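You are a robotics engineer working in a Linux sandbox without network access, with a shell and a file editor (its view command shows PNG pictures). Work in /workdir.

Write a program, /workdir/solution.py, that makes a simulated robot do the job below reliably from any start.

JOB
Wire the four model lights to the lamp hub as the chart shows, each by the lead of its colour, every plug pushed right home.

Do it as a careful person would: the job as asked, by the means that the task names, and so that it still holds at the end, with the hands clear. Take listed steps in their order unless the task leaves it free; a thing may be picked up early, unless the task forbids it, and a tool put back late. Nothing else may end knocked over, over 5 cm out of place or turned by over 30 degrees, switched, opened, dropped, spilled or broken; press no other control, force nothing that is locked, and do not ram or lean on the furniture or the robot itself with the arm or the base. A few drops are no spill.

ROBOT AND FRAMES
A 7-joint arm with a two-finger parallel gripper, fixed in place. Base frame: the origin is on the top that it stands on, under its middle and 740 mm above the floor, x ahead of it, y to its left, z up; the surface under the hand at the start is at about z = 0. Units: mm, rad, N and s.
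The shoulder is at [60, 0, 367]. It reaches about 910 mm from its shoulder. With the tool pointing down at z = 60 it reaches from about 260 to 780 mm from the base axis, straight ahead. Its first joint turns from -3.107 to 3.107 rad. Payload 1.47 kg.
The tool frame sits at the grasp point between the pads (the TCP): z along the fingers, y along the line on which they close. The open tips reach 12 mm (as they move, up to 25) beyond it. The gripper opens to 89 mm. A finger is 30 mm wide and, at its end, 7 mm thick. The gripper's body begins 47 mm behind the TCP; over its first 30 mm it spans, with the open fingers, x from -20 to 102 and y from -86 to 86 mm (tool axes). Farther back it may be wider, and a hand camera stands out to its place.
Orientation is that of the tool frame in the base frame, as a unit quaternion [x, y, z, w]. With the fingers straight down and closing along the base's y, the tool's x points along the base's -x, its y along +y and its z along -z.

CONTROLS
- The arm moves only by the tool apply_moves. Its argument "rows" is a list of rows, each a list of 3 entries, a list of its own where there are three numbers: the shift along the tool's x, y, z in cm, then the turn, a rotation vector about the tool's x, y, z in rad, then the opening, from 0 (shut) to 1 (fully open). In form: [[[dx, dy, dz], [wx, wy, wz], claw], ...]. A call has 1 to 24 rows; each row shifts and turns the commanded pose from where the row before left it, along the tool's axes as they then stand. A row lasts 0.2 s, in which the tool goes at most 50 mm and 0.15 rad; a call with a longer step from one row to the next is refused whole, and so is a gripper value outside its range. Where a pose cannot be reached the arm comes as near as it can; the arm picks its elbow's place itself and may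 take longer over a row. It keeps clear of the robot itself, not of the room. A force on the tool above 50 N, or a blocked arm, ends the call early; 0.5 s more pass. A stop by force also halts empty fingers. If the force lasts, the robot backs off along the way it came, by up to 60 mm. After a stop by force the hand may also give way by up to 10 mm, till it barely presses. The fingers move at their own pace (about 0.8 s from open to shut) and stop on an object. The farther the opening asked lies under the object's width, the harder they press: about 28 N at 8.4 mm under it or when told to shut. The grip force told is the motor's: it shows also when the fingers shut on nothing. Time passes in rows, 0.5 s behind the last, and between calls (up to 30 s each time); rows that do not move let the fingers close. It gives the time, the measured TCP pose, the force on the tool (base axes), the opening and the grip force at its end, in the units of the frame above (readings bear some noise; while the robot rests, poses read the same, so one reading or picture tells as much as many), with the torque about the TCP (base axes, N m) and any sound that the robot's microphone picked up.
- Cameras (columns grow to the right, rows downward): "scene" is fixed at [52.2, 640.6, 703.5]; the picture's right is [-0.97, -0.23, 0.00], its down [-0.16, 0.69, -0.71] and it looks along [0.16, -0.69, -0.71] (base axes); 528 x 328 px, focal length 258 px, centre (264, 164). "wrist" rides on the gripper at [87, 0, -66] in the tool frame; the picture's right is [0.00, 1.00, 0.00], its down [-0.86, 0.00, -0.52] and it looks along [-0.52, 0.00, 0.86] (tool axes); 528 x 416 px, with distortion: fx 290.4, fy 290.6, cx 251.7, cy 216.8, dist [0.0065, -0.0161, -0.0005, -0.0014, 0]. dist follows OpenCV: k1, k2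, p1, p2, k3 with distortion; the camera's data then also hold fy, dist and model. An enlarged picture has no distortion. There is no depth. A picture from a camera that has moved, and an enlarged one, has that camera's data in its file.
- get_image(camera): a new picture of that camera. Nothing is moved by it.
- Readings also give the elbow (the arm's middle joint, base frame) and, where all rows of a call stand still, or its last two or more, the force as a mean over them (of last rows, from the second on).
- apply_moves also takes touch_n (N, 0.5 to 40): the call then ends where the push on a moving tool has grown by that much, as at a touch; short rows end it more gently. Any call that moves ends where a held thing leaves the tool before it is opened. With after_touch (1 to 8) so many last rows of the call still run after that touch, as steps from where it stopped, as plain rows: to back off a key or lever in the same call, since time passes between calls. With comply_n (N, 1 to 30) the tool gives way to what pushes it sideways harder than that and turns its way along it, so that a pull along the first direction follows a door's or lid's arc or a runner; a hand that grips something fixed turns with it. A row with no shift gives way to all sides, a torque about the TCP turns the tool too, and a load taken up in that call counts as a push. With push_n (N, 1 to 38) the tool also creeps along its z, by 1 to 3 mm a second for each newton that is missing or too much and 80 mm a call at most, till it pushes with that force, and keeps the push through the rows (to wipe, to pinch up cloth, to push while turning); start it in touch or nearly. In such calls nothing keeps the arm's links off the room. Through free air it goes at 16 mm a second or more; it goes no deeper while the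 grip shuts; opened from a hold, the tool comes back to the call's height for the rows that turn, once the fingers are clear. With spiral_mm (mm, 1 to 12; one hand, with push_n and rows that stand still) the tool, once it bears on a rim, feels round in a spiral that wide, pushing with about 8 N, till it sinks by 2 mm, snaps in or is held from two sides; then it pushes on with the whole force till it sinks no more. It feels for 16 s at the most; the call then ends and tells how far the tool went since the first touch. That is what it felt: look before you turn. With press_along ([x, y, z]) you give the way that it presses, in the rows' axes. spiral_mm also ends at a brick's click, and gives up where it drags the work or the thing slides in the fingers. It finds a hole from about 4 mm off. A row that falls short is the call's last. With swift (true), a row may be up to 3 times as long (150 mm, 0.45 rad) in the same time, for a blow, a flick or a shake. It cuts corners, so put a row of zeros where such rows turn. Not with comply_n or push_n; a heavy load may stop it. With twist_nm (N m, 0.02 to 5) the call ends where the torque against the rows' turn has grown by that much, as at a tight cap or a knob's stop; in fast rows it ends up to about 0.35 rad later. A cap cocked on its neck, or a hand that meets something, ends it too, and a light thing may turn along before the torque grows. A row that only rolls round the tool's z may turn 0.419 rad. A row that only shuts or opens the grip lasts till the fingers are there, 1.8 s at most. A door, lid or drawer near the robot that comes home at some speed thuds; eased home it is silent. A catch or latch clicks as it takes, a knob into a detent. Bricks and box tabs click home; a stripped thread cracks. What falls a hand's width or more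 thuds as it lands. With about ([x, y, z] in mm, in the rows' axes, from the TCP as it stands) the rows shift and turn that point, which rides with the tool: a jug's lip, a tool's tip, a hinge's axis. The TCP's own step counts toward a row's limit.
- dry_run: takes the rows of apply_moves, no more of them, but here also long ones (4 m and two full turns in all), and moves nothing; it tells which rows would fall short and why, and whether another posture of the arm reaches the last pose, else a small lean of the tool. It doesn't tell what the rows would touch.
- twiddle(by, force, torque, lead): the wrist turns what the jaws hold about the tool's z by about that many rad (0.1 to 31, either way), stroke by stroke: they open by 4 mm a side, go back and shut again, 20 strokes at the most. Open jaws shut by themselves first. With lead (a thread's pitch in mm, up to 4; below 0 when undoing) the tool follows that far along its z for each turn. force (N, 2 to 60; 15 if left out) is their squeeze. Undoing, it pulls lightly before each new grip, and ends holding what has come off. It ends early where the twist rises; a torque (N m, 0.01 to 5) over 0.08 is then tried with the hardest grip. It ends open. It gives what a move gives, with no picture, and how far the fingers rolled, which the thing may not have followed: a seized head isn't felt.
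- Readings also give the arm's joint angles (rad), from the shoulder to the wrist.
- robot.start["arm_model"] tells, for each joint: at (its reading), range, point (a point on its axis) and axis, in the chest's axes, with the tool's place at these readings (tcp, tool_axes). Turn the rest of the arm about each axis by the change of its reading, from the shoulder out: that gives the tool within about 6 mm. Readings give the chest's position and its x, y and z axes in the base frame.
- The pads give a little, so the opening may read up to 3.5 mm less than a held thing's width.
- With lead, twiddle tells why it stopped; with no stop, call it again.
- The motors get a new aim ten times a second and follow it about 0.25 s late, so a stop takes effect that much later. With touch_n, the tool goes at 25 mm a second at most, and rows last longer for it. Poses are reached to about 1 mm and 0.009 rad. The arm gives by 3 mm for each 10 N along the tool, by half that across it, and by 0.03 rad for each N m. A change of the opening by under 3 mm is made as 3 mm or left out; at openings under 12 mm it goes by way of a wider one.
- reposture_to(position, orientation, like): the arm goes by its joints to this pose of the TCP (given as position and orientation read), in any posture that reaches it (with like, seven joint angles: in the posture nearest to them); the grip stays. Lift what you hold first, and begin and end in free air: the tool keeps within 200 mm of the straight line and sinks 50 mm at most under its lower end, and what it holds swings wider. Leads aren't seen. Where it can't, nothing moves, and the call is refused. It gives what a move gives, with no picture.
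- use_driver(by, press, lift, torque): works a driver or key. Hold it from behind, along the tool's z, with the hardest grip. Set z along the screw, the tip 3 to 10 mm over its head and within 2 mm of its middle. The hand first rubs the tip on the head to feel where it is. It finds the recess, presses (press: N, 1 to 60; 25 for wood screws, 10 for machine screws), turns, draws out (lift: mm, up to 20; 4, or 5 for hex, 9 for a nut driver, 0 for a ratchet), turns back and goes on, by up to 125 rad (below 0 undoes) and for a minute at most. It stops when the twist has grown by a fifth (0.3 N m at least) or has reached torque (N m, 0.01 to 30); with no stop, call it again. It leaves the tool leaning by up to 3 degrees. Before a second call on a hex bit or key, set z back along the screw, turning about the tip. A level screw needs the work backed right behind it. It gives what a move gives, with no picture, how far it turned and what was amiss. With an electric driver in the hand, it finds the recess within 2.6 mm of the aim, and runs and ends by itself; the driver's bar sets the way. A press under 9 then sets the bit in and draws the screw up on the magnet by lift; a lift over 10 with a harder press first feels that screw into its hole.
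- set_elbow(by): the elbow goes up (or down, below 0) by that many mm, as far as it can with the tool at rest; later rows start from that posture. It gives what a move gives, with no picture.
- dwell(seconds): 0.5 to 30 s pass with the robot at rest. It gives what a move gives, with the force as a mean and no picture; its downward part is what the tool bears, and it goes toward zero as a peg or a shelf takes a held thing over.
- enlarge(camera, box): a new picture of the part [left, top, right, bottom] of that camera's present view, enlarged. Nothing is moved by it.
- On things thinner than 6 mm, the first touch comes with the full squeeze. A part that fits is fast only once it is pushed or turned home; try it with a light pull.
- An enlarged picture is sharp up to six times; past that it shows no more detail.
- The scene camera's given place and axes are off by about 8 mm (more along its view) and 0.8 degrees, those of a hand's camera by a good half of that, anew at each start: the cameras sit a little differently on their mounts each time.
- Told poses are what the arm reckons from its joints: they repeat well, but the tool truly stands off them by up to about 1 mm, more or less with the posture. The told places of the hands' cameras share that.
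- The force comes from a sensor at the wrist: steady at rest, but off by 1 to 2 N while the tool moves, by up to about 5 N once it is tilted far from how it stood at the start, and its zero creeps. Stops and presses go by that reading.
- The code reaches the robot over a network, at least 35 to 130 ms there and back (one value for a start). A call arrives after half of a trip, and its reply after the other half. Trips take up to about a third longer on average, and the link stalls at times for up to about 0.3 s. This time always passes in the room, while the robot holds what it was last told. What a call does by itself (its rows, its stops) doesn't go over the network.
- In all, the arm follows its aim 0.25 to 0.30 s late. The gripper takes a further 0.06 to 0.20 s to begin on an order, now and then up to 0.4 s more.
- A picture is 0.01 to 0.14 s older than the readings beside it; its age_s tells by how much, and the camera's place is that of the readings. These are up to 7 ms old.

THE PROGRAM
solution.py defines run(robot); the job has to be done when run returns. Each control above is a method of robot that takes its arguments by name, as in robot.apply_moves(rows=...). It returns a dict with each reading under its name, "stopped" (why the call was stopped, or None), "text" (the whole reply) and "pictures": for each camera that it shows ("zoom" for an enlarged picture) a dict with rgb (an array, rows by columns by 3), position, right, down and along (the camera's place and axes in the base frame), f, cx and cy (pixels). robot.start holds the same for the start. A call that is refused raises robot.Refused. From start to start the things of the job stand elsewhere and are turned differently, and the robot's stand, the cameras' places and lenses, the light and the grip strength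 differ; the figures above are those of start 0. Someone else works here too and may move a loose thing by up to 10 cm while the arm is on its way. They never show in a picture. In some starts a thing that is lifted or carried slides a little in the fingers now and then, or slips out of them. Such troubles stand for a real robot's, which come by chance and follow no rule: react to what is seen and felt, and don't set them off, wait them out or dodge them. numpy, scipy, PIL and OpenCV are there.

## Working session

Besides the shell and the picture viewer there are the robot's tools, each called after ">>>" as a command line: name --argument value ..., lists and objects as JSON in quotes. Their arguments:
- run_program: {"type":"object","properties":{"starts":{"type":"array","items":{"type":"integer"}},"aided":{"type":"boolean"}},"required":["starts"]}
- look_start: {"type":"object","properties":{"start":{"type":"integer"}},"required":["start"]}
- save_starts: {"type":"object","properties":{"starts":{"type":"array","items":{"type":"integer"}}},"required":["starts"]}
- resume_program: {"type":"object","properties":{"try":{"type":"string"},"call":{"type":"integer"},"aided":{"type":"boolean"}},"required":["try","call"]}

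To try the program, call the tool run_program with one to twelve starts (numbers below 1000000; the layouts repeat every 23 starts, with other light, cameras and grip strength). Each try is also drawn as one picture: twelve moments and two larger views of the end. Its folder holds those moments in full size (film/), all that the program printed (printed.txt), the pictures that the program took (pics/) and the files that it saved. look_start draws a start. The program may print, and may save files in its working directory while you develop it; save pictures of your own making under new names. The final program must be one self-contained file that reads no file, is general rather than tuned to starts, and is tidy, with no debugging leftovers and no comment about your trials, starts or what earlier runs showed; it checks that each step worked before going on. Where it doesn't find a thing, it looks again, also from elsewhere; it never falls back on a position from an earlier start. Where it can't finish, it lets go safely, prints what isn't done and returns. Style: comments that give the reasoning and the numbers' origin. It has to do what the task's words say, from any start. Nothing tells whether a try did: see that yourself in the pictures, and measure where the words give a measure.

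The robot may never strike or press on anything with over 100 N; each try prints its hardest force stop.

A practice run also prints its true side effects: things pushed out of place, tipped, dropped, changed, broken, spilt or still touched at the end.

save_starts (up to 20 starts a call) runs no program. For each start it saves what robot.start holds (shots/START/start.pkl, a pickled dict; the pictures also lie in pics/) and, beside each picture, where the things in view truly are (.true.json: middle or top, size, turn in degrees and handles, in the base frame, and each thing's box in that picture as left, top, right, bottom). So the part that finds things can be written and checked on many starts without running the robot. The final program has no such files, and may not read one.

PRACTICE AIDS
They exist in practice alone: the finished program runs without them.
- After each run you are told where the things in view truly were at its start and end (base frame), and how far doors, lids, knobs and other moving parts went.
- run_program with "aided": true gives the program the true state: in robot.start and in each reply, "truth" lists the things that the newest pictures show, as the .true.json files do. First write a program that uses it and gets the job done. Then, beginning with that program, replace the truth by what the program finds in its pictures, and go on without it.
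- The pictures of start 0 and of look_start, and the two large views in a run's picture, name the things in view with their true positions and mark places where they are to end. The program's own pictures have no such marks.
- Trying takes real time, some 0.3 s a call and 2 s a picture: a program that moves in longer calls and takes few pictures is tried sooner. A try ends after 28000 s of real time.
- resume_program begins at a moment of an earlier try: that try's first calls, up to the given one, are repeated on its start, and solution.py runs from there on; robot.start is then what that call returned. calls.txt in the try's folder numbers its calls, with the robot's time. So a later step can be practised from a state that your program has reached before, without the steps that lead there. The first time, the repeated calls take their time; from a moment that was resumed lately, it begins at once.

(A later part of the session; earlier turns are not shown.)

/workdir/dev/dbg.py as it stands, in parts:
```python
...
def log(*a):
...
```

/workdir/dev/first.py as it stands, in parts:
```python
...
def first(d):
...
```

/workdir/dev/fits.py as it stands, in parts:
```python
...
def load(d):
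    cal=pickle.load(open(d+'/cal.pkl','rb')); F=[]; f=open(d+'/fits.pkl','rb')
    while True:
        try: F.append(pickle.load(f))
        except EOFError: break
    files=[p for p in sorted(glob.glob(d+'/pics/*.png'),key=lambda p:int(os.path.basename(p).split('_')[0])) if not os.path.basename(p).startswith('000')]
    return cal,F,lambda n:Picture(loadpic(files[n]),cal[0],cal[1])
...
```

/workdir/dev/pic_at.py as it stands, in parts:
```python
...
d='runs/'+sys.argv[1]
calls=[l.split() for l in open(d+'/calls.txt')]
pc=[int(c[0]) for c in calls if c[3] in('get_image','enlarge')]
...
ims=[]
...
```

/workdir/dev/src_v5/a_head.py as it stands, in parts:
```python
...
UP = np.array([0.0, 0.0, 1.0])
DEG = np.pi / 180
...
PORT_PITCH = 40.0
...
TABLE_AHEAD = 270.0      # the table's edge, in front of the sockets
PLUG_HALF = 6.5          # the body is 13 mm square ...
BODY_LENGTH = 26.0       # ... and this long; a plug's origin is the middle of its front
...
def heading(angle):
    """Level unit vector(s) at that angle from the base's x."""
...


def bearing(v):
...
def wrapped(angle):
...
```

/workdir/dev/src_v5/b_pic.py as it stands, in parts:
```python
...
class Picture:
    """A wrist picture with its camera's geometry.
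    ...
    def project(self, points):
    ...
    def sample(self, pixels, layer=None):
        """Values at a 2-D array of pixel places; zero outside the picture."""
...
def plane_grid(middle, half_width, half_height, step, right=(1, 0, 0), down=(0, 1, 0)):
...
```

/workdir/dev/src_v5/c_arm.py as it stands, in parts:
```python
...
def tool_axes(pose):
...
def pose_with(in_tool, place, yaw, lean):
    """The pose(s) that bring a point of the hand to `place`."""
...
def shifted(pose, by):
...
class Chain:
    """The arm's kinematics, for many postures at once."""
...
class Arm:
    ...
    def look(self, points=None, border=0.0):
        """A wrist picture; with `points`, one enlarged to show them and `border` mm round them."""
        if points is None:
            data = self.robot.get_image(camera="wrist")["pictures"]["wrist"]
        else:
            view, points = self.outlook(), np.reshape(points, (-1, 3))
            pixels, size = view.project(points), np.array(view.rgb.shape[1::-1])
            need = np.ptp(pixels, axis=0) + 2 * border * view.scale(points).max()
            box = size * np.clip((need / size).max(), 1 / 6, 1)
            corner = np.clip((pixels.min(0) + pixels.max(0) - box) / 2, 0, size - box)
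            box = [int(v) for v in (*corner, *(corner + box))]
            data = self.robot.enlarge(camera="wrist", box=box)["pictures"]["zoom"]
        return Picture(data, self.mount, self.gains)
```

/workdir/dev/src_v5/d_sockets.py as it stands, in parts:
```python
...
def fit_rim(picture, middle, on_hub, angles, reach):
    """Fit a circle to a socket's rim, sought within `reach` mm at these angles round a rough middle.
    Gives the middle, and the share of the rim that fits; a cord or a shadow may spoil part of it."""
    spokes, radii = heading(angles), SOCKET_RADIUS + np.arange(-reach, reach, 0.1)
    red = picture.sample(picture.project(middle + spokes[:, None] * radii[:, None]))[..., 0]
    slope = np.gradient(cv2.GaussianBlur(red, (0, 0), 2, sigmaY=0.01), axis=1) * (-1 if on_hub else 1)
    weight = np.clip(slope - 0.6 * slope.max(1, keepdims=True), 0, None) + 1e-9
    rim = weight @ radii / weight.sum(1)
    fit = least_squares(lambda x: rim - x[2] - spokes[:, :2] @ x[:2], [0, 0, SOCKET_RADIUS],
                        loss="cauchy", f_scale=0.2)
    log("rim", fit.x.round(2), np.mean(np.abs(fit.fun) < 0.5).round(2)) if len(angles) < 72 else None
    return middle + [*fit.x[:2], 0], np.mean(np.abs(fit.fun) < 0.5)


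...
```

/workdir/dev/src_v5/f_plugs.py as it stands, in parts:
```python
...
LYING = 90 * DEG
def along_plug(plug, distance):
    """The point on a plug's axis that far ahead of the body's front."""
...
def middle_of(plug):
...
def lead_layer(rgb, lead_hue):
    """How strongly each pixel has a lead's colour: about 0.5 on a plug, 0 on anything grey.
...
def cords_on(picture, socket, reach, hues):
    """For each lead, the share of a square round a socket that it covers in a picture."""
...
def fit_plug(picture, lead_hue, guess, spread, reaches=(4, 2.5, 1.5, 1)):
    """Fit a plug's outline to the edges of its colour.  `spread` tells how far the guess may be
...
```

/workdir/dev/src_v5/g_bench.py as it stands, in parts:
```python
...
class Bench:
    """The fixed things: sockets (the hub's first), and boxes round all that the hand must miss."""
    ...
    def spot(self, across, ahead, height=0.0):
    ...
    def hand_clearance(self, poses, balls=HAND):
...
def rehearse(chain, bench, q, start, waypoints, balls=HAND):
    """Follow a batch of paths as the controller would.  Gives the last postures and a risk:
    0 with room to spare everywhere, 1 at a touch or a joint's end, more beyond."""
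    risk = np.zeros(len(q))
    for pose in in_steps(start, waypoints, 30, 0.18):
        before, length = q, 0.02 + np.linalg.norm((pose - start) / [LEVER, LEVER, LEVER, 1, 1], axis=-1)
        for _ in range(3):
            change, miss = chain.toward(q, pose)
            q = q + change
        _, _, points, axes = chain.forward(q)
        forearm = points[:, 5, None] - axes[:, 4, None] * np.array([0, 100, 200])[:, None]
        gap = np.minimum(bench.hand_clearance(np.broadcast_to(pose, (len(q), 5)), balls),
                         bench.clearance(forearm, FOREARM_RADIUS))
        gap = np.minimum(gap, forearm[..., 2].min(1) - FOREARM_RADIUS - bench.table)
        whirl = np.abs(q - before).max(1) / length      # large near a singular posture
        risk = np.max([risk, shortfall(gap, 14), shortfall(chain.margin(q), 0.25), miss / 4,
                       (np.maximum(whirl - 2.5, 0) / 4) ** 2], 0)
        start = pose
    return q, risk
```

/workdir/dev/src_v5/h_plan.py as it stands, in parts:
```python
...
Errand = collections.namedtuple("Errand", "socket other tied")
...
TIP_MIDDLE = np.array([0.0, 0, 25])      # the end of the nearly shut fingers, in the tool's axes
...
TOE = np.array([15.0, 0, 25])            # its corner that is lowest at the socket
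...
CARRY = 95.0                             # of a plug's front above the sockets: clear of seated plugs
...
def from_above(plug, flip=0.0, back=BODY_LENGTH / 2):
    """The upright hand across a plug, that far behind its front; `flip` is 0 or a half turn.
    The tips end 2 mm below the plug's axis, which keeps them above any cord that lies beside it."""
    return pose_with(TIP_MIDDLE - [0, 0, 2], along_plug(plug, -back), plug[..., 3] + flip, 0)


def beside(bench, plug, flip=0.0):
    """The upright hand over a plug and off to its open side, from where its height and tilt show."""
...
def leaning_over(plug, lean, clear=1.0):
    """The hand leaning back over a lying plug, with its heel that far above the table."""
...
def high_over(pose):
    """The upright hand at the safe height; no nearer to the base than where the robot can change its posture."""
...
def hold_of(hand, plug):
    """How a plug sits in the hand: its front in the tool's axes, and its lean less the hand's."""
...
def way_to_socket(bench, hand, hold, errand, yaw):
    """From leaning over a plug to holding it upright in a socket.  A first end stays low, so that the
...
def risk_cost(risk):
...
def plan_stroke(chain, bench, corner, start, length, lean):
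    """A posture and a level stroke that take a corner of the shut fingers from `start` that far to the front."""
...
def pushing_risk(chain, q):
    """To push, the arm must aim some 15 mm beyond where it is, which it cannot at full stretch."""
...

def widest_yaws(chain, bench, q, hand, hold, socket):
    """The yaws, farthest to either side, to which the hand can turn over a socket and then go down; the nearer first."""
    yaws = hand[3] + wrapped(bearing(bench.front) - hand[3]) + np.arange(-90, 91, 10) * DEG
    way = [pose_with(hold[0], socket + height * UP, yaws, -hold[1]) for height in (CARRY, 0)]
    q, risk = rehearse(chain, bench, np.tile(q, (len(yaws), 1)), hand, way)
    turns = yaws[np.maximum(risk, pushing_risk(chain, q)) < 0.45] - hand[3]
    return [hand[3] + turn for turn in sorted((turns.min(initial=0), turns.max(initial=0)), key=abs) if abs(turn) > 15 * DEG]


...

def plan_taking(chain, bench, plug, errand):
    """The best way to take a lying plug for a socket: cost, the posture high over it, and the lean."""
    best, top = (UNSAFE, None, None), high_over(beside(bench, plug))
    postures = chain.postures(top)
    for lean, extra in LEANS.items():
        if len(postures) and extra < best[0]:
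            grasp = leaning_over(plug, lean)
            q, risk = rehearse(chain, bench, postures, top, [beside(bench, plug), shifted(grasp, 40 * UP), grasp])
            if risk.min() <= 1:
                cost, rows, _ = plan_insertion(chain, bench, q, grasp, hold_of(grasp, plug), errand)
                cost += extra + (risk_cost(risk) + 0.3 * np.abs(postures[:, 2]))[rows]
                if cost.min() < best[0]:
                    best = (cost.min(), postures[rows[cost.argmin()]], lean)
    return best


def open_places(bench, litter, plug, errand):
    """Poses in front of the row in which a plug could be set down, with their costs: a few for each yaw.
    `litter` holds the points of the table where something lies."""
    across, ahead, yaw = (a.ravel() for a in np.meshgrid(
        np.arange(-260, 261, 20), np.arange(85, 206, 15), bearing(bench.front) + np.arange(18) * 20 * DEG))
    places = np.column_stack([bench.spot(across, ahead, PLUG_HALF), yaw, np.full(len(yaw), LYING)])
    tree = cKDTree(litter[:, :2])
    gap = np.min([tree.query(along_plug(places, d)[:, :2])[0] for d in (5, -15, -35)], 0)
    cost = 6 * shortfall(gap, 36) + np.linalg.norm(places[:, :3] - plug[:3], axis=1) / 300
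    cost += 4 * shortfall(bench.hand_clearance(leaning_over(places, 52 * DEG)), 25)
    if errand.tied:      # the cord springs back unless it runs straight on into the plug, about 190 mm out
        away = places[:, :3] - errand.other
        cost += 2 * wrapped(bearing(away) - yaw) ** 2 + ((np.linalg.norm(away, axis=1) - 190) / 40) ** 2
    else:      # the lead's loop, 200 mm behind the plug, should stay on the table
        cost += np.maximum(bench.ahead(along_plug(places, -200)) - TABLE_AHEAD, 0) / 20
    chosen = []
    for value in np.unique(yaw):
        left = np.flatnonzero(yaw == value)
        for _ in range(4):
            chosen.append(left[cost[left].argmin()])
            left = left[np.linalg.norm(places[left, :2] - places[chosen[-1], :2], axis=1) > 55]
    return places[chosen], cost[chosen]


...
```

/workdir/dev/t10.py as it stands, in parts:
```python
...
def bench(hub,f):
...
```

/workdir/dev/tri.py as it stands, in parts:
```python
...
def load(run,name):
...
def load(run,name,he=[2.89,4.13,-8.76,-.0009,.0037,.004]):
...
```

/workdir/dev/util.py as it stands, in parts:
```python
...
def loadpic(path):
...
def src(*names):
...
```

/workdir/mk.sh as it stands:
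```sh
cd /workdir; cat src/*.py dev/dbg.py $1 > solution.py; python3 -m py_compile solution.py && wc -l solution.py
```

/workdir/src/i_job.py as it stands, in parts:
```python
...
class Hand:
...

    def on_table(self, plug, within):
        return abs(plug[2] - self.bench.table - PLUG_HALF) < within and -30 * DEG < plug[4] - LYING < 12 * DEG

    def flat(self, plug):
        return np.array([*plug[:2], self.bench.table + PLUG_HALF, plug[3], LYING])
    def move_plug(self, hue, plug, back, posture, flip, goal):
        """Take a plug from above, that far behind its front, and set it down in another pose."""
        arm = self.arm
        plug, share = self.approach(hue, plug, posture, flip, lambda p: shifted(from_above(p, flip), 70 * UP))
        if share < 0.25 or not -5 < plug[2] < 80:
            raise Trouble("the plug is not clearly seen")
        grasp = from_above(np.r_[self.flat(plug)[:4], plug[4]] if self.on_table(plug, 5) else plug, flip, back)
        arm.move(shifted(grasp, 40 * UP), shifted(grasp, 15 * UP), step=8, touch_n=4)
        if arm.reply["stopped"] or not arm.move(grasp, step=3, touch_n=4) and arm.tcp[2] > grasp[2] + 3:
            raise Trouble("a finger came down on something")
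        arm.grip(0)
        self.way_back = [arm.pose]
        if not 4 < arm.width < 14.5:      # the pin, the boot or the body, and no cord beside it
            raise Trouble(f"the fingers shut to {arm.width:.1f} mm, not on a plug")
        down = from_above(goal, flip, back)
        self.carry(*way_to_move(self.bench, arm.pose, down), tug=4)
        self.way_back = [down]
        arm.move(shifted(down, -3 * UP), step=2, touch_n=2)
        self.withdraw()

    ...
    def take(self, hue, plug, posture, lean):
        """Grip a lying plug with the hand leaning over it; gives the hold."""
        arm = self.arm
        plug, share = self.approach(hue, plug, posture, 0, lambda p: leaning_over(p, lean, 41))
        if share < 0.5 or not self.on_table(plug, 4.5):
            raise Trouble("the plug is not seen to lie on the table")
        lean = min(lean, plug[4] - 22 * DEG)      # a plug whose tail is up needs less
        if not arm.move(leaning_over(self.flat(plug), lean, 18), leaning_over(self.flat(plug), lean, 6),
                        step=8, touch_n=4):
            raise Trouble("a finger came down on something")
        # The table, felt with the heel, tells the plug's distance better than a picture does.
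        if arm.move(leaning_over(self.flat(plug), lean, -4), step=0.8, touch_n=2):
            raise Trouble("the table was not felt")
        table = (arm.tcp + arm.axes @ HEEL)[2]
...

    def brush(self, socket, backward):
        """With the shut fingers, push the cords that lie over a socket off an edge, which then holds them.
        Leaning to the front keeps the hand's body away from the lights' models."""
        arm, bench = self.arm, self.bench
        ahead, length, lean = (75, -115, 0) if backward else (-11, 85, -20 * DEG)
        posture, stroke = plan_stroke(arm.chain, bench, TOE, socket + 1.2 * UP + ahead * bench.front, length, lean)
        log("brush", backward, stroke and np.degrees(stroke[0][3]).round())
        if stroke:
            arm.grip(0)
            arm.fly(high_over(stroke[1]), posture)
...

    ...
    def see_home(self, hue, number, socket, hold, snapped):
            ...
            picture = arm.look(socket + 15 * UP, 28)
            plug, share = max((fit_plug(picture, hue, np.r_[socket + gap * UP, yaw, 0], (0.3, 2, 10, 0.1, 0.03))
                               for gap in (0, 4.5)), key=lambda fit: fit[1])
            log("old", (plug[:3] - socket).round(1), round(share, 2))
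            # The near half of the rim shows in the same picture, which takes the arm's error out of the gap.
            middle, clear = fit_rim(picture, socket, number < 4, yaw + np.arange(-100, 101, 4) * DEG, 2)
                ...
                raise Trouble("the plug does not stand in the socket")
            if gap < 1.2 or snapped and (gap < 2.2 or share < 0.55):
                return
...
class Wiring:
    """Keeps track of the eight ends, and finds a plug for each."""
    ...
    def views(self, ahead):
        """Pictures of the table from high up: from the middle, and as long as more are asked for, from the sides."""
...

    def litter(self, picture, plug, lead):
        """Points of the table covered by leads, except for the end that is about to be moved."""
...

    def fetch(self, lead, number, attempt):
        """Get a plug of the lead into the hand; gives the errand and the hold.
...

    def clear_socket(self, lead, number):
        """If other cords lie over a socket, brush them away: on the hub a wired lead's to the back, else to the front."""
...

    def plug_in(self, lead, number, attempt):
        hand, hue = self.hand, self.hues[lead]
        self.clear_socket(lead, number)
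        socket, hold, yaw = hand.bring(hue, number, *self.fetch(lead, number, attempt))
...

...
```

```bash
cd /workdir && cat dev/own.py && cat > dev/own2.py <<'E'
import sys,glob,re,pickle,numpy as np
rows=[]
for pre in sys.argv[1:]:
  for d in sorted(glob.glob(f'runs/{pre}_*')):
    try: S=pickle.load(open(d+'/cal.pkl','rb'))
    except Exception: continue
    socks,front=S[2],S[3]; f=np.degrees(np.arctan2(front[1],front[0]))
    L=open(d+'/log.txt').read().split('\n'); cur=None
    for l in L:
        t=l.split()
        if len(t)<2: continue
        nums=[float(x) for x in re.findall(r'-?\d+\.?\d*',l.split(' ',1)[1])]
        if t[1]=='==': lead,num=int(t[2]),int(t[3]); cur=None
        if t[1]=='found': plug=np.array(nums[:2])
        if t[1]=='insert' and num<4:
            y0,y1,ob=nums[1:4]; pb=np.degrees(np.arctan2(*(plug-socks[num][:2])[::-1]))
            w=lambda a:int((a+180)%360-180)
            cur=dict(d=d[5:],port=num,start=w(y0-f),yaw=w(y1-f),other=w(ob-f),plug=w(pb-f),own=0); rows.append(cur); first=True
        if t[1]=='covers' and cur and first: cur['own']=np.array(nums).reshape(4,3)[lead,-1]; first=False
        if t[1]=='press' and cur: first=False
        if t[1]=='yaw' and cur: cur['n']=cur.get('n',0)+1; first=cur['n']==1
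for r in sorted(rows,key=lambda r:r['yaw']): print(r['d'][:3]+r['d'][9:],r['port'],'start',r['start'],'yaw',r['yaw'],'plug',r['plug'],'other',r['other'],'OWN %.2f'%r['own'] if r['own']>.03 else '')
E
python3 dev/own2.py 036 042
```

```text
import glob,re,sys,ast,pickle,numpy as np
rows=[]
W=lambda a:(a+180)%360-180
for pat in sys.argv[1:]:
  for f in sorted(glob.glob(f'runs/{pat}_*/log.txt')):
    cur=None; cal=pickle.load(open(f.replace('log.txt','cal.pkl'),'rb')); S=cal[2]; front=np.degrees(np.arctan2(cal[3][1],cal[3][0]))
    for l in open(f):
        w=l.split()
        if w[1]=='==': lead,num=int(w[2]),int(w[3]); cur=None
        if w[1]=='found': p=np.array(re.search(r'found \[([^\]]*)\]',l).group(1).split(),float)
        if w[1]=='insert':
            a=list(map(float,re.search(r'\[([^\]]*)\]\s*$',l).group(1).split())); d=p-S[num]
            cur=dict(f=f[5:16],call=w[0],lead=lead,num=num,a=a,cov=[],front=front,start=np.degrees(np.arctan2(d[1],d[0]))); rows.append(cur)
        if w[1]=='sight' and cur: cur['cov'].append([0,0,0])
        if w[1]=='covers' and cur: cur['cov'][-1]=ast.literal_eval(l[l.index('[['):])[lead]
rs=[r for r in rows if r['num']<4 and r['cov']]
print("run port | grasp-front yaw-front start-front other-front | yaw-start | covers")
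out=[]
for r in rs:
    g,y,o=r['a']; F=r['front']
    out.append((W(y-(r['start']+F)/2),r['f'][-2:],r['num'],*[int(W(v-F)) for v in (g,y,r['start'],o)],[c[2] for c in r['cov']]))
for o in sorted(out):
    if o[-1][0]>0.04: print(int(o[0]),*o[1:])
print(np.sort([int(o[0]) for o in out if o[-1][0]<=0.04]))
04249 1 start -100 yaw -90 plug -6 other 20 
04251 1 start -140 yaw -90 plug -43 other 42 
04248 1 start -78 yaw -89 plug -15 other 13 
03644 3 start -99 yaw -69 plug -26 other -25 
04269 0 start 140 yaw -69 plug -7 other 27 
04266 3 start -99 yaw -60 plug -46 other 18 
04268 3 start -80 yaw -60 plug -39 other 9 
03647 3 start -106 yaw -59 plug -3 other -8 
04248 3 start -79 yaw -59 plug -39 other 0 
04250 3 start -62 yaw -59 plug -22 other -14 
04270 3 start -107 yaw -59 plug -3 other -8 
04270 2 start -151 yaw -59 plug 1 other 2 
04249 3 start -69 yaw -50 plug -21 other 33 
04266 2 start 21 yaw -50 plug 16 other -22 
03642 3 start -79 yaw -49 plug -47 other 5 OWN 0.23
04248 2 start 45 yaw -49 plug 11 other -13 OWN 0.20
04248 2 start -8 yaw -49 plug -13 other 11 
04270 2 start 37 yaw -49 plug 11 other -12 OWN 0.23
03645 3 start -80 yaw -40 plug -48 other 8 OWN 0.07
03645 2 start 41 yaw -40 plug 17 other -4 OWN 0.23
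03646 3 start -4 yaw -40 plug 0 other 0 
04268 2 start 41 yaw -40 plug 17 other -4 OWN 0.23
04268 2 start -22 yaw -40 plug -9 other 28 
03641 3 start 11 yaw -39 plug 0 other 8 
03640 3 start -60 yaw -30 plug -51 other 16 OWN 0.17
04249 0 start 21 yaw -30 plug 16 other 19 
04266 0 start 75 yaw -30 plug 35 other 0 
04268 0 start 33 yaw -30 plug 26 other 4 
03643 3 start -60 yaw -29 plug -21 other 20 OWN 0.30
04248 0 start 13 yaw -29 plug 21 other 19 
03645 1 start -92 yaw -20 plug 13 other 28 
03646 1 start -95 yaw -20 plug -34 other 7 
04266 1 start -81 yaw -20 plug 10 other 10 
04268 1 start -94 yaw -20 plug 13 other 27 
03641 1 start -37 yaw -19 plug -31 other 11 
03642 0 start 17 yaw -19 plug 21 other 22 
03642 1 start -94 yaw -19 plug 40 other 24 
03647 1 start -80 yaw -19 plug 5 other 48 
04270 0 start 60 yaw -19 plug 45 other -1 
03640 1 start -80 yaw -10 plug -43 other 18 
03640 2 start 61 yaw -10 plug -7 other 12 
03643 1 start -8 yaw -9 plug 14 other 12 
03644 1 start -2 yaw -9 plug 28 other 44 
04250 1 start 15 yaw -9 plug 15 other 26 
04270 1 start 13 yaw -9 plug 40 other 39 
03646 2 start 24 yaw 9 plug -6 other -1 
04249 2 start -13 yaw 9 plug -20 other -26 
04249 1 start -37 yaw 9 plug -37 other 1 
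04251 3 start -70 yaw 9 plug -60 other -17 
04251 2 start 60 yaw 9 plug -20 other -24 
04251 1 start -62 yaw 9 plug -55 other 38 OWN 0.26
03641 2 start 41 yaw 10 plug -26 other -29 
03642 2 start 30 yaw 10 plug 5 other -16 
03643 2 start 58 yaw 10 plug 14 other -21 OWN 0.12
03644 2 start 59 yaw 10 plug 6 other -20 
03647 2 start 41 yaw 10 plug 11 other -11 
04248 1 start -37 yaw 10 plug -42 other -15 OWN 0.37
04248 1 start -27 yaw 10 plug -42 other -13 
04250 2 start 25 yaw 10 plug -15 other -19 
04269 2 start -36 yaw 10 plug -38 other -38 
04269 3 start -60 yaw 20 plug -54 other 1 
04269 1 start -73 yaw 20 plug -45 other 9 
03646 0 start 45 yaw 29 plug 30 other -8 
04251 0 start 60 yaw 29 plug 6 other -4 
04250 0 start 64 yaw 30 plug 0 other -14 
03646 1 start -38 yaw 39 plug -36 other -5 OWN 0.07
03641 0 start 60 yaw 40 plug 13 other -9 
03643 0 start 81 yaw 40 plug 35 other 1 
03644 0 start 91 yaw 40 plug 47 other -14 
03647 0 start 61 yaw 40 plug 36 other -7 
03640 0 start 72 yaw 49 plug 42 other 0 
03645 0 start 33 yaw 49 plug 26 other 4 
```

```bash
cd /workdir && python3 - <<'E'
p='src/h_plan.py'
s=open(p).read()
a=s.index("def widest_yaws"); b=s.index("def plan_taking")
s=s[:a]+'''def open_yaws(bench, socket):
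    """The hand's yaws at a socket in which no neighbouring plug stands between it and the camera."""
    yaws = bearing(bench.front) + np.arange(-140, 141, 10) * DEG
    for offset in bench.sockets[list(bench.standing)] - socket:
        if np.linalg.norm(offset) < 1.5 * PORT_PITCH:
            yaws = yaws[np.abs(wrapped(yaws - bearing(offset))) > 35 * DEG]
    return yaws


def widest_yaws(chain, bench, q, hand, hold, socket):
    """The yaws, farthest to either side, to which the hand can turn over a socket and then go down; the nearer first."""
    yaws = hand[3] + wrapped(bearing(bench.front) - hand[3]) + open_yaws(bench, socket) - bearing(bench.front)
    way = [pose_with(hold[0], socket + height * UP, yaws, -hold[1]) for height in (CARRY, 0)]
    q, risk = rehearse(chain, bench, np.tile(q, (len(yaws), 1)), hand, way)
    turns = yaws[np.maximum(risk, pushing_risk(chain, q)) < 0.45] - hand[3]
    return [hand[3] + turn for turn in sorted((turns.min(initial=0), turns.max(initial=0)), key=abs) if abs(turn) > 15 * DEG]


def plan_insertion(chain, bench, q, hand, hold, errand):
    """The ways on to a socket from some postures at one pose, the best first: cost, which posture, last yaw."""
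    point, lean = hold
    yaws = open_yaws(bench, errand.socket)
    room = bench.hand_clearance(pose_with(point, errand.socket, yaws, -lean))
    rows, _, turn = turns(np.full(len(q), hand[3]), yaws[room > min(6, room.max() - 4)])
    yaw = hand[3] + turn
    q, risk = rehearse(chain, bench, q[rows], hand, way_to_socket(bench, hand, hold, errand, yaw))
    # Turning twists the lead, which may throw its loose end about.
    cost = risk_cost(np.maximum(risk, pushing_risk(chain, q))) + 0.3 * turn ** 2
    # The cord falls on the side away from the camera.  A first end's should fall toward the rest of its lead,
    # in front, or it comes back across the socket; a second end's should fall to the back.
    off_front = np.abs(wrapped(yaw - bearing(bench.front)))
    cost += 0.6 * off_front ** 2 if errand.tied else np.interp(off_front, [40 * DEG, 130 * DEG], [3, 0])
    order = np.argsort(cost)
    return cost[order], rows[order], yaw[order]


'''+s[b:]
open(p,'w').write(s)
p='src/g_bench.py'
s=open(p).read()
s=s.replace("for _ in range(3):\n            change, miss = chain.toward","for _ in range(4):\n            change, miss = chain.toward")
open(p,'w').write(s)
p='src/i_job.py'
s=open(p).read()
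a=s.index("            plug, share = max((fit_plug(picture, hue, np.r_[socket + gap * UP, yaw, 0], (0.3, 2, 10, 0.1, 0.03))"); b=s.index("            # The near half of the rim")
s=s[:a]+s[b:]
s=s.replace("snapped and (gap < 2.2 or share < 0.55)","snapped and (gap < 1.5 or share < 0.55)")
open(p,'w').write(s)
E
sed -i 's/^    log("rim", .*$//' src/d_sockets.py && python3 - <<'E'
p='/workdir/src/d_sockets.py'
s=open(p).read()
s=s.replace('''loss="cauchy", f_scale=0.2)

    return''','''loss="cauchy", f_scale=0.2)
    return''')
open(p,'w').write(s)
E
cat > dev/t32.py <<'E'
from util import *
import pickle,time
g=src('abcdefgh'); globals().update(g); g['log']=print
for d,f in (('runs/042_start70','315'),('runs/042_start48','538'),('runs/042_start51','595'),('runs/042_start49','44'),('runs/042_start69','44')):
    st=pickle.load(open(d+'/start.pkl','rb')); S=pickle.load(open(d+f'/state_{f}.pkl','rb'))
    chain=Chain(st); bench=Bench(S[2],S[3]); bench.standing|=S[6]
    port=[p for p in (0,3,2,1) if p not in bench.standing][0]; print(d,bench.standing,port)
    F=bearing(bench.front)
    for lean in (30,38):
        hold=hold_of(leaning_over(np.array([0,0,6.5,0,LYING]),(90-lean)*DEG),np.array([0,0,6.5,0,LYING]))
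        yaws=F+np.array([-140,-130,-120,-110,110,120,130,140])*DEG
        P=pose_with(hold[0],bench.sockets[port],yaws,-hold[1])
        print(bench.hand_clearance(P).round(),bench.hand_clearance(shifted(P,-45*tool_axes(P)[...,2])).round())
    for ac,ah,yw in ((-60,160,60),(60,130,-60),(60,130,-100),(-60,130,100),(0,130,0),(0,130,140),(0,130,-140)):
        plug=np.r_[bench.spot(ac,ah,6.5),F+yw*DEG,LYING]; er=Errand(bench.sockets[port],plug[:3],False)
        c,post,lean=plan_taking(chain,bench,plug,er)
        if post is None: print(ac,ah,yw,'none'); continue
        top=high_over(beside(bench,plug)); grasp=leaning_over(plug,lean)
        q,risk=rehearse(chain,bench,post[None],top,[beside(bench,plug),leaning_over(plug,lean,41),grasp])
        cost,_,yaw=plan_insertion(chain,bench,q,grasp,hold_of(grasp,plug),er); print(ac,ah,yw,round(c,1),round(lean/DEG),cost[:3],(wrapped(yaw[:3]-F)/DEG).round())
E
python3 dev/t32.py
```

```text
runs/042_start70 {np.int64(0), np.int64(3), np.int64(5), np.int64(6)} 2
[ 10.  15.  15.  15. -18. -20. -20. -17.] [  7.  25.  23.  11. -19. -17.  10.   7.]
[  1.  11.  13.  15. -20. -20. -20. -16.] [ -7.  13.  15.   3. -19. -14.   5.  -7.]
-60 160 60 none
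60 130 -60 3.6 45 [1.51 1.91 2.03] [-130.  -80.  -70.]
60 130 -100 0.3 60 [0.08 0.37 0.5 ] [-130. -120. -140.]
-60 130 100 none
0 130 0 2.6 52 [1.66 1.66 1.77] [-130. -120. -110.]
0 130 140 3.8 45 [1.8  3.7  3.75] [-130.  -80.  -90.]
0 130 -140 0.0 60 [0.01 0.35 0.35] [-130. -140. -140.]
runs/042_start48 {np.int64(0), np.int64(2), np.int64(3), np.int64(5), np.int64(6), np.int64(7)} 1
[-17. -20. -20. -18. -18. -20. -20. -17.] [  7.  11. -17. -19.  11.  21.  25.   7.]
[-16. -20. -20. -20. -20. -20. -20. -16.] [ -7.   6. -14. -19.   2.  11.  13.  -7.]
-60 160 60 none
60 130 -60 4.4 52 [3.3  3.4  3.52] [-10.   0.  10.]
60 130 -100 4.3 60 [3.95 3.96 4.32] [  0. -10.  10.]
-60 130 100 none
0 130 0 none
0 130 140 7.9 52 [7.06 7.42 7.42] [-10. -20.   0.]
0 130 -140 4.8 60 [4.76 4.79 5.27] [-10.   0.  10.]
runs/042_start51 {np.int64(0), np.int64(2), np.int64(3), np.int64(5), np.int64(6), np.int64(7)} 1
[-17. -20. -20. -18. -18. -20. -20. -17.] [  7.  11. -16. -19.  11.  21.  25.   7.]
[-16. -20. -20. -20. -20. -20. -20. -16.] [ -7.   6. -14. -19.   3.  11.  13.  -7.]
-60 160 60 4.1 52 [3.25 3.33 3.47] [ 10.   0. -10.]
60 130 -60 none
60 130 -100 none
-60 130 100 none
0 130 0 none
0 130 140 7.3 60 [7.25 7.42 7.96] [-10.   0. -20.]
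0 130 -140 4.9 60 [4.76 4.79 5.27] [-10.   0.  10.]
runs/042_start49 set() 0
[  0. -10. -19. -19.  15.  15.  15.  10.] [  0.  -6. -19. -17.  51.  47.  25.   7.]
[-15. -28. -30. -30.  15.  15.  15.   1.] [-18. -22. -22. -22.  42.  36.  13.  -7.]
-60 160 60 none
60 130 -60 4.9 45 [2.77 3.16 3.25] [130. -20. -10.]
60 130 -100 3.8 45 [1.67 2.14 3.2 ] [130. 120. 110.]
-60 130 100 none
0 130 0 3.6 52 [2.57 2.68 2.9 ] [70. 60. 50.]
0 130 140 2.1 45 [0.14 0.51 0.85] [130. 120. 110.]
0 130 -140 0.7 60 [0.74 0.93 1.25] [130. 140. 120.]
runs/042_start69 set() 0
[  0. -10. -19. -19.  15.  15.  15.  10.] [  0.  -6. -19. -17.  51.  47.  25.   7.]
[-15. -28. -30. -30.  15.  15.  15.   1.] [-18. -22. -22. -22.  42.  36.  13.  -7.]
-60 160 60 3.8 52 [2.67 2.78 3.04] [80. 50. 40.]
60 130 -60 6.7 45 [4.13 4.13 4.3 ] [-60. -60. -50.]
60 130 -100 none
-60 130 100 none
0 130 0 3.4 52 [2.45 2.66 2.9 ] [-70. -60. -50.]
0 130 140 0.0 60 [0.01 0.34 0.34] [130. 140. 140.]
0 130 -140 0.9 60 [0.8  0.93 1.3 ] [130. 140. 120.]
```

```bash
cd /workdir && python3 dev/pic_at.py 042_start69 446 447 452-456 474-479 748-753
```

```text
254 254 10
```

View /workdir/v/a.png

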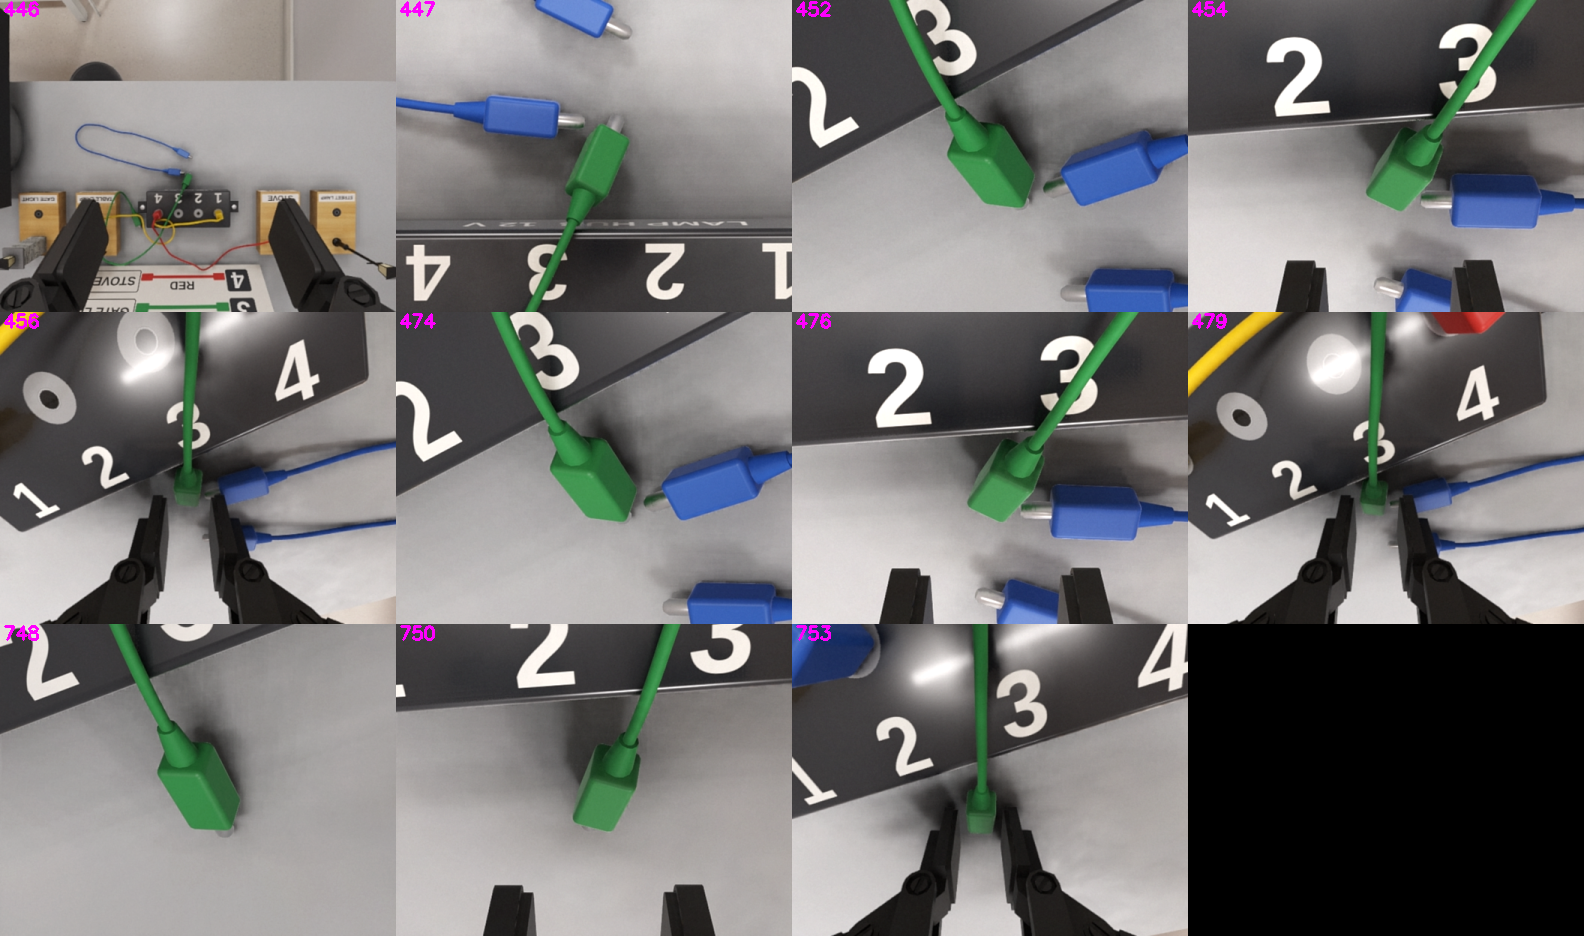

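```bash
cd /workdir && python3 - <<'E'
p='src/h_plan.py'
s=open(p).read()
s=s.replace('''    The tips end 2 mm below the plug's axis, which keeps them above any cord that lies beside it."""
    return pose_with(TIP_MIDDLE - [0, 0, 2], along_plug(plug, -back), plug[..., 3] + flip, 0)
''','''    The tips end 2 mm below the plug's middle, which keeps them above any cord that lies beside it."""
    place = middle_of(plug) + (BODY_LENGTH / 2 - back) * heading(plug[..., 3])
    return pose_with(TIP_MIDDLE - [0, 0, 2], place, plug[..., 3] + flip, 0)
''')
open(p,'w').write(s)
p='src/i_job.py'
s=open(p).read()
s=s.replace('''        grasp = from_above(np.r_[self.flat(plug)[:4], plug[4]] if self.on_table(plug, 5) else plug, flip, back)
''','''        if plug[2] < self.flat(plug)[2] + 5:      # within the views' error, its front rests on the table
            plug[2] = self.flat(plug)[2]
        grasp = from_above(plug, flip, back)
''')
s=s.replace('''    def on_table(self, plug, within):
        return abs(plug[2] - self.bench.table - PLUG_HALF) < within and -30 * DEG < plug[4] - LYING < 12 * DEG

''','')
s=s.replace('''        if share < 0.5 or not self.on_table(plug, 4.5):
''','''        if share < 0.5 or abs(plug[2] - self.flat(plug)[2]) > 4.5 or not -30 * DEG < plug[4] - LYING < 12 * DEG:
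''')
s=s.replace('''    def brush(self, socket, backward):
        """With the shut fingers, push the cords that lie over a socket off an edge, which then holds them.
        Leaning to the front keeps the hand's body away from the lights' models."""
        arm, bench = self.arm, self.bench
        ahead, length, lean = (75, -115, 0) if backward else (-11, 85, -20 * DEG)
        posture, stroke = plan_stroke(arm.chain, bench, TOE, socket + 1.2 * UP + ahead * bench.front, length, lean)
        log("brush", backward, stroke and np.degrees(stroke[0][3]).round())
''','''    def brush(self, socket, start, end, lean):
        """With the shut fingers, push the cords off a socket; the stroke's ends lie that far in front of it."""
        arm, bench = self.arm, self.bench
        posture, stroke = plan_stroke(arm.chain, bench, TOE, socket + 1.2 * UP + start * bench.front, end - start, lean)
        log("brush", start, end, stroke and np.degrees(stroke[0][3]).round())
''')
a=s.index("    def litter(self"); b=s.index("    def fetch(self")
s=s[:a]+'''    def covered(self, picture, lead):
        """The points of the table, in front of the row, on which a lead lies."""
        grid = plane_grid(self.bench.spot(0, TABLE_AHEAD / 2, 3), 420, TABLE_AHEAD / 2, 2, self.bench.right, self.bench.front)
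        return grid[picture.sample(picture.project(grid), lead_layer(picture.rgb, self.hues[lead])) > 0.08]

    def litter(self, picture, plug, lead):
        """The points where something lies, except for the end that is about to be moved."""
        points = [self.covered(picture, n) for n in range(len(self.hues))]
        points[lead] = points[lead][np.linalg.norm(points[lead] - along_plug(plug, -45), axis=1) > 60]
        return np.vstack([self.bench.sockets, *points])

'''+s[b:]
a=s.index("    def clear_socket(self"); b=s.index("    def plug_in(self")
s=s[:a]+'''    def clear_socket(self, number):
        """If cords lie over a socket, brush them off an edge, which then holds them."""
        bench, socket = self.bench, self.bench.sockets[number]
        for picture in itertools.islice(self.views(40), 1):
            close = self.arm.look(socket, 45)
            log("port", cords_on(close, socket, 12, self.hues).round(2)) if cords_on(close, socket, 12, self.hues).max() > 0 else None
            if cords_on(close, socket, 12, self.hues).max() > 0.04:
                near = cords_on(close, socket + 15 * bench.front, 30, self.hues) > 0.005
                loose = [lead for lead in np.flatnonzero(near) if not {lead, self.lights[lead]} <= self.standing]
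                if number < 4 and not loose:      # behind the row a loose plug would be out of reach
                    self.hand.brush(socket, 75, -40, 0)
                else:
                    # The cords are stiff enough to push their plugs, which must not go over the table's edge.
                    # Leaning to the front keeps the hand's body away from the lights' models.
                    foremost = max((bench.ahead(self.covered(picture, lead)).max(initial=0) for lead in loose), default=0)
                    self.hand.brush(socket, -11, np.clip(TABLE_AHEAD - foremost, 22, 74), -20 * DEG)

'''+s[b:]
s=s.replace("self.clear_socket(lead, number)","self.clear_socket(number)")
open(p,'w').write(s)
E
cat > dev/t33.py <<'E'
from util import *
import pickle
g=src(); globals().update(g)
# foremost point of each lead in overview pictures
for d,call in (('runs/042_start70',408),('runs/042_start69',182),('runs/042_start69',326),('runs/042_start48',736)):
    S=pickle.load(open(d+'/cal.pkl','rb')); bench=Bench(S[2],S[3])
    calls=[l.split() for l in open(d+'/calls.txt')]; pc=[int(c[0]) for c in calls if c[3] in('get_image','enlarge')]
    fs=sorted([f for f in glob.glob(d+'/pics/*.png') if not os.path.basename(f).startswith('000')],key=lambda p:int(os.path.basename(p).split('_')[0]))
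    pic=Picture(loadpic(fs[pc.index(call)]),S[0],S[1]); w=Wiring(None,bench,S[4],S[5])
    print([(len(c),bench.ahead(c).max(initial=0).round()) for c in (w.covered(pic,l) for l in range(4))])
E
python3 dev/t33.py; sh mk.sh
```

```text
[(311, np.float64(43.0)), (1116, np.float64(181.0)), (483, np.float64(253.0)), (63, np.float64(5.0))]
[(442, np.float64(23.0)), (1131, np.float64(183.0)), (486, np.float64(253.0)), (822, np.float64(255.0))]
[(346, np.float64(43.0)), (1136, np.float64(185.0)), (522, np.float64(253.0)), (75, np.float64(5.0))]
[(284, np.float64(39.0)), (1078, np.float64(181.0)), (36, np.float64(5.0)), (61, np.float64(5.0))]
1642 solution.py
```

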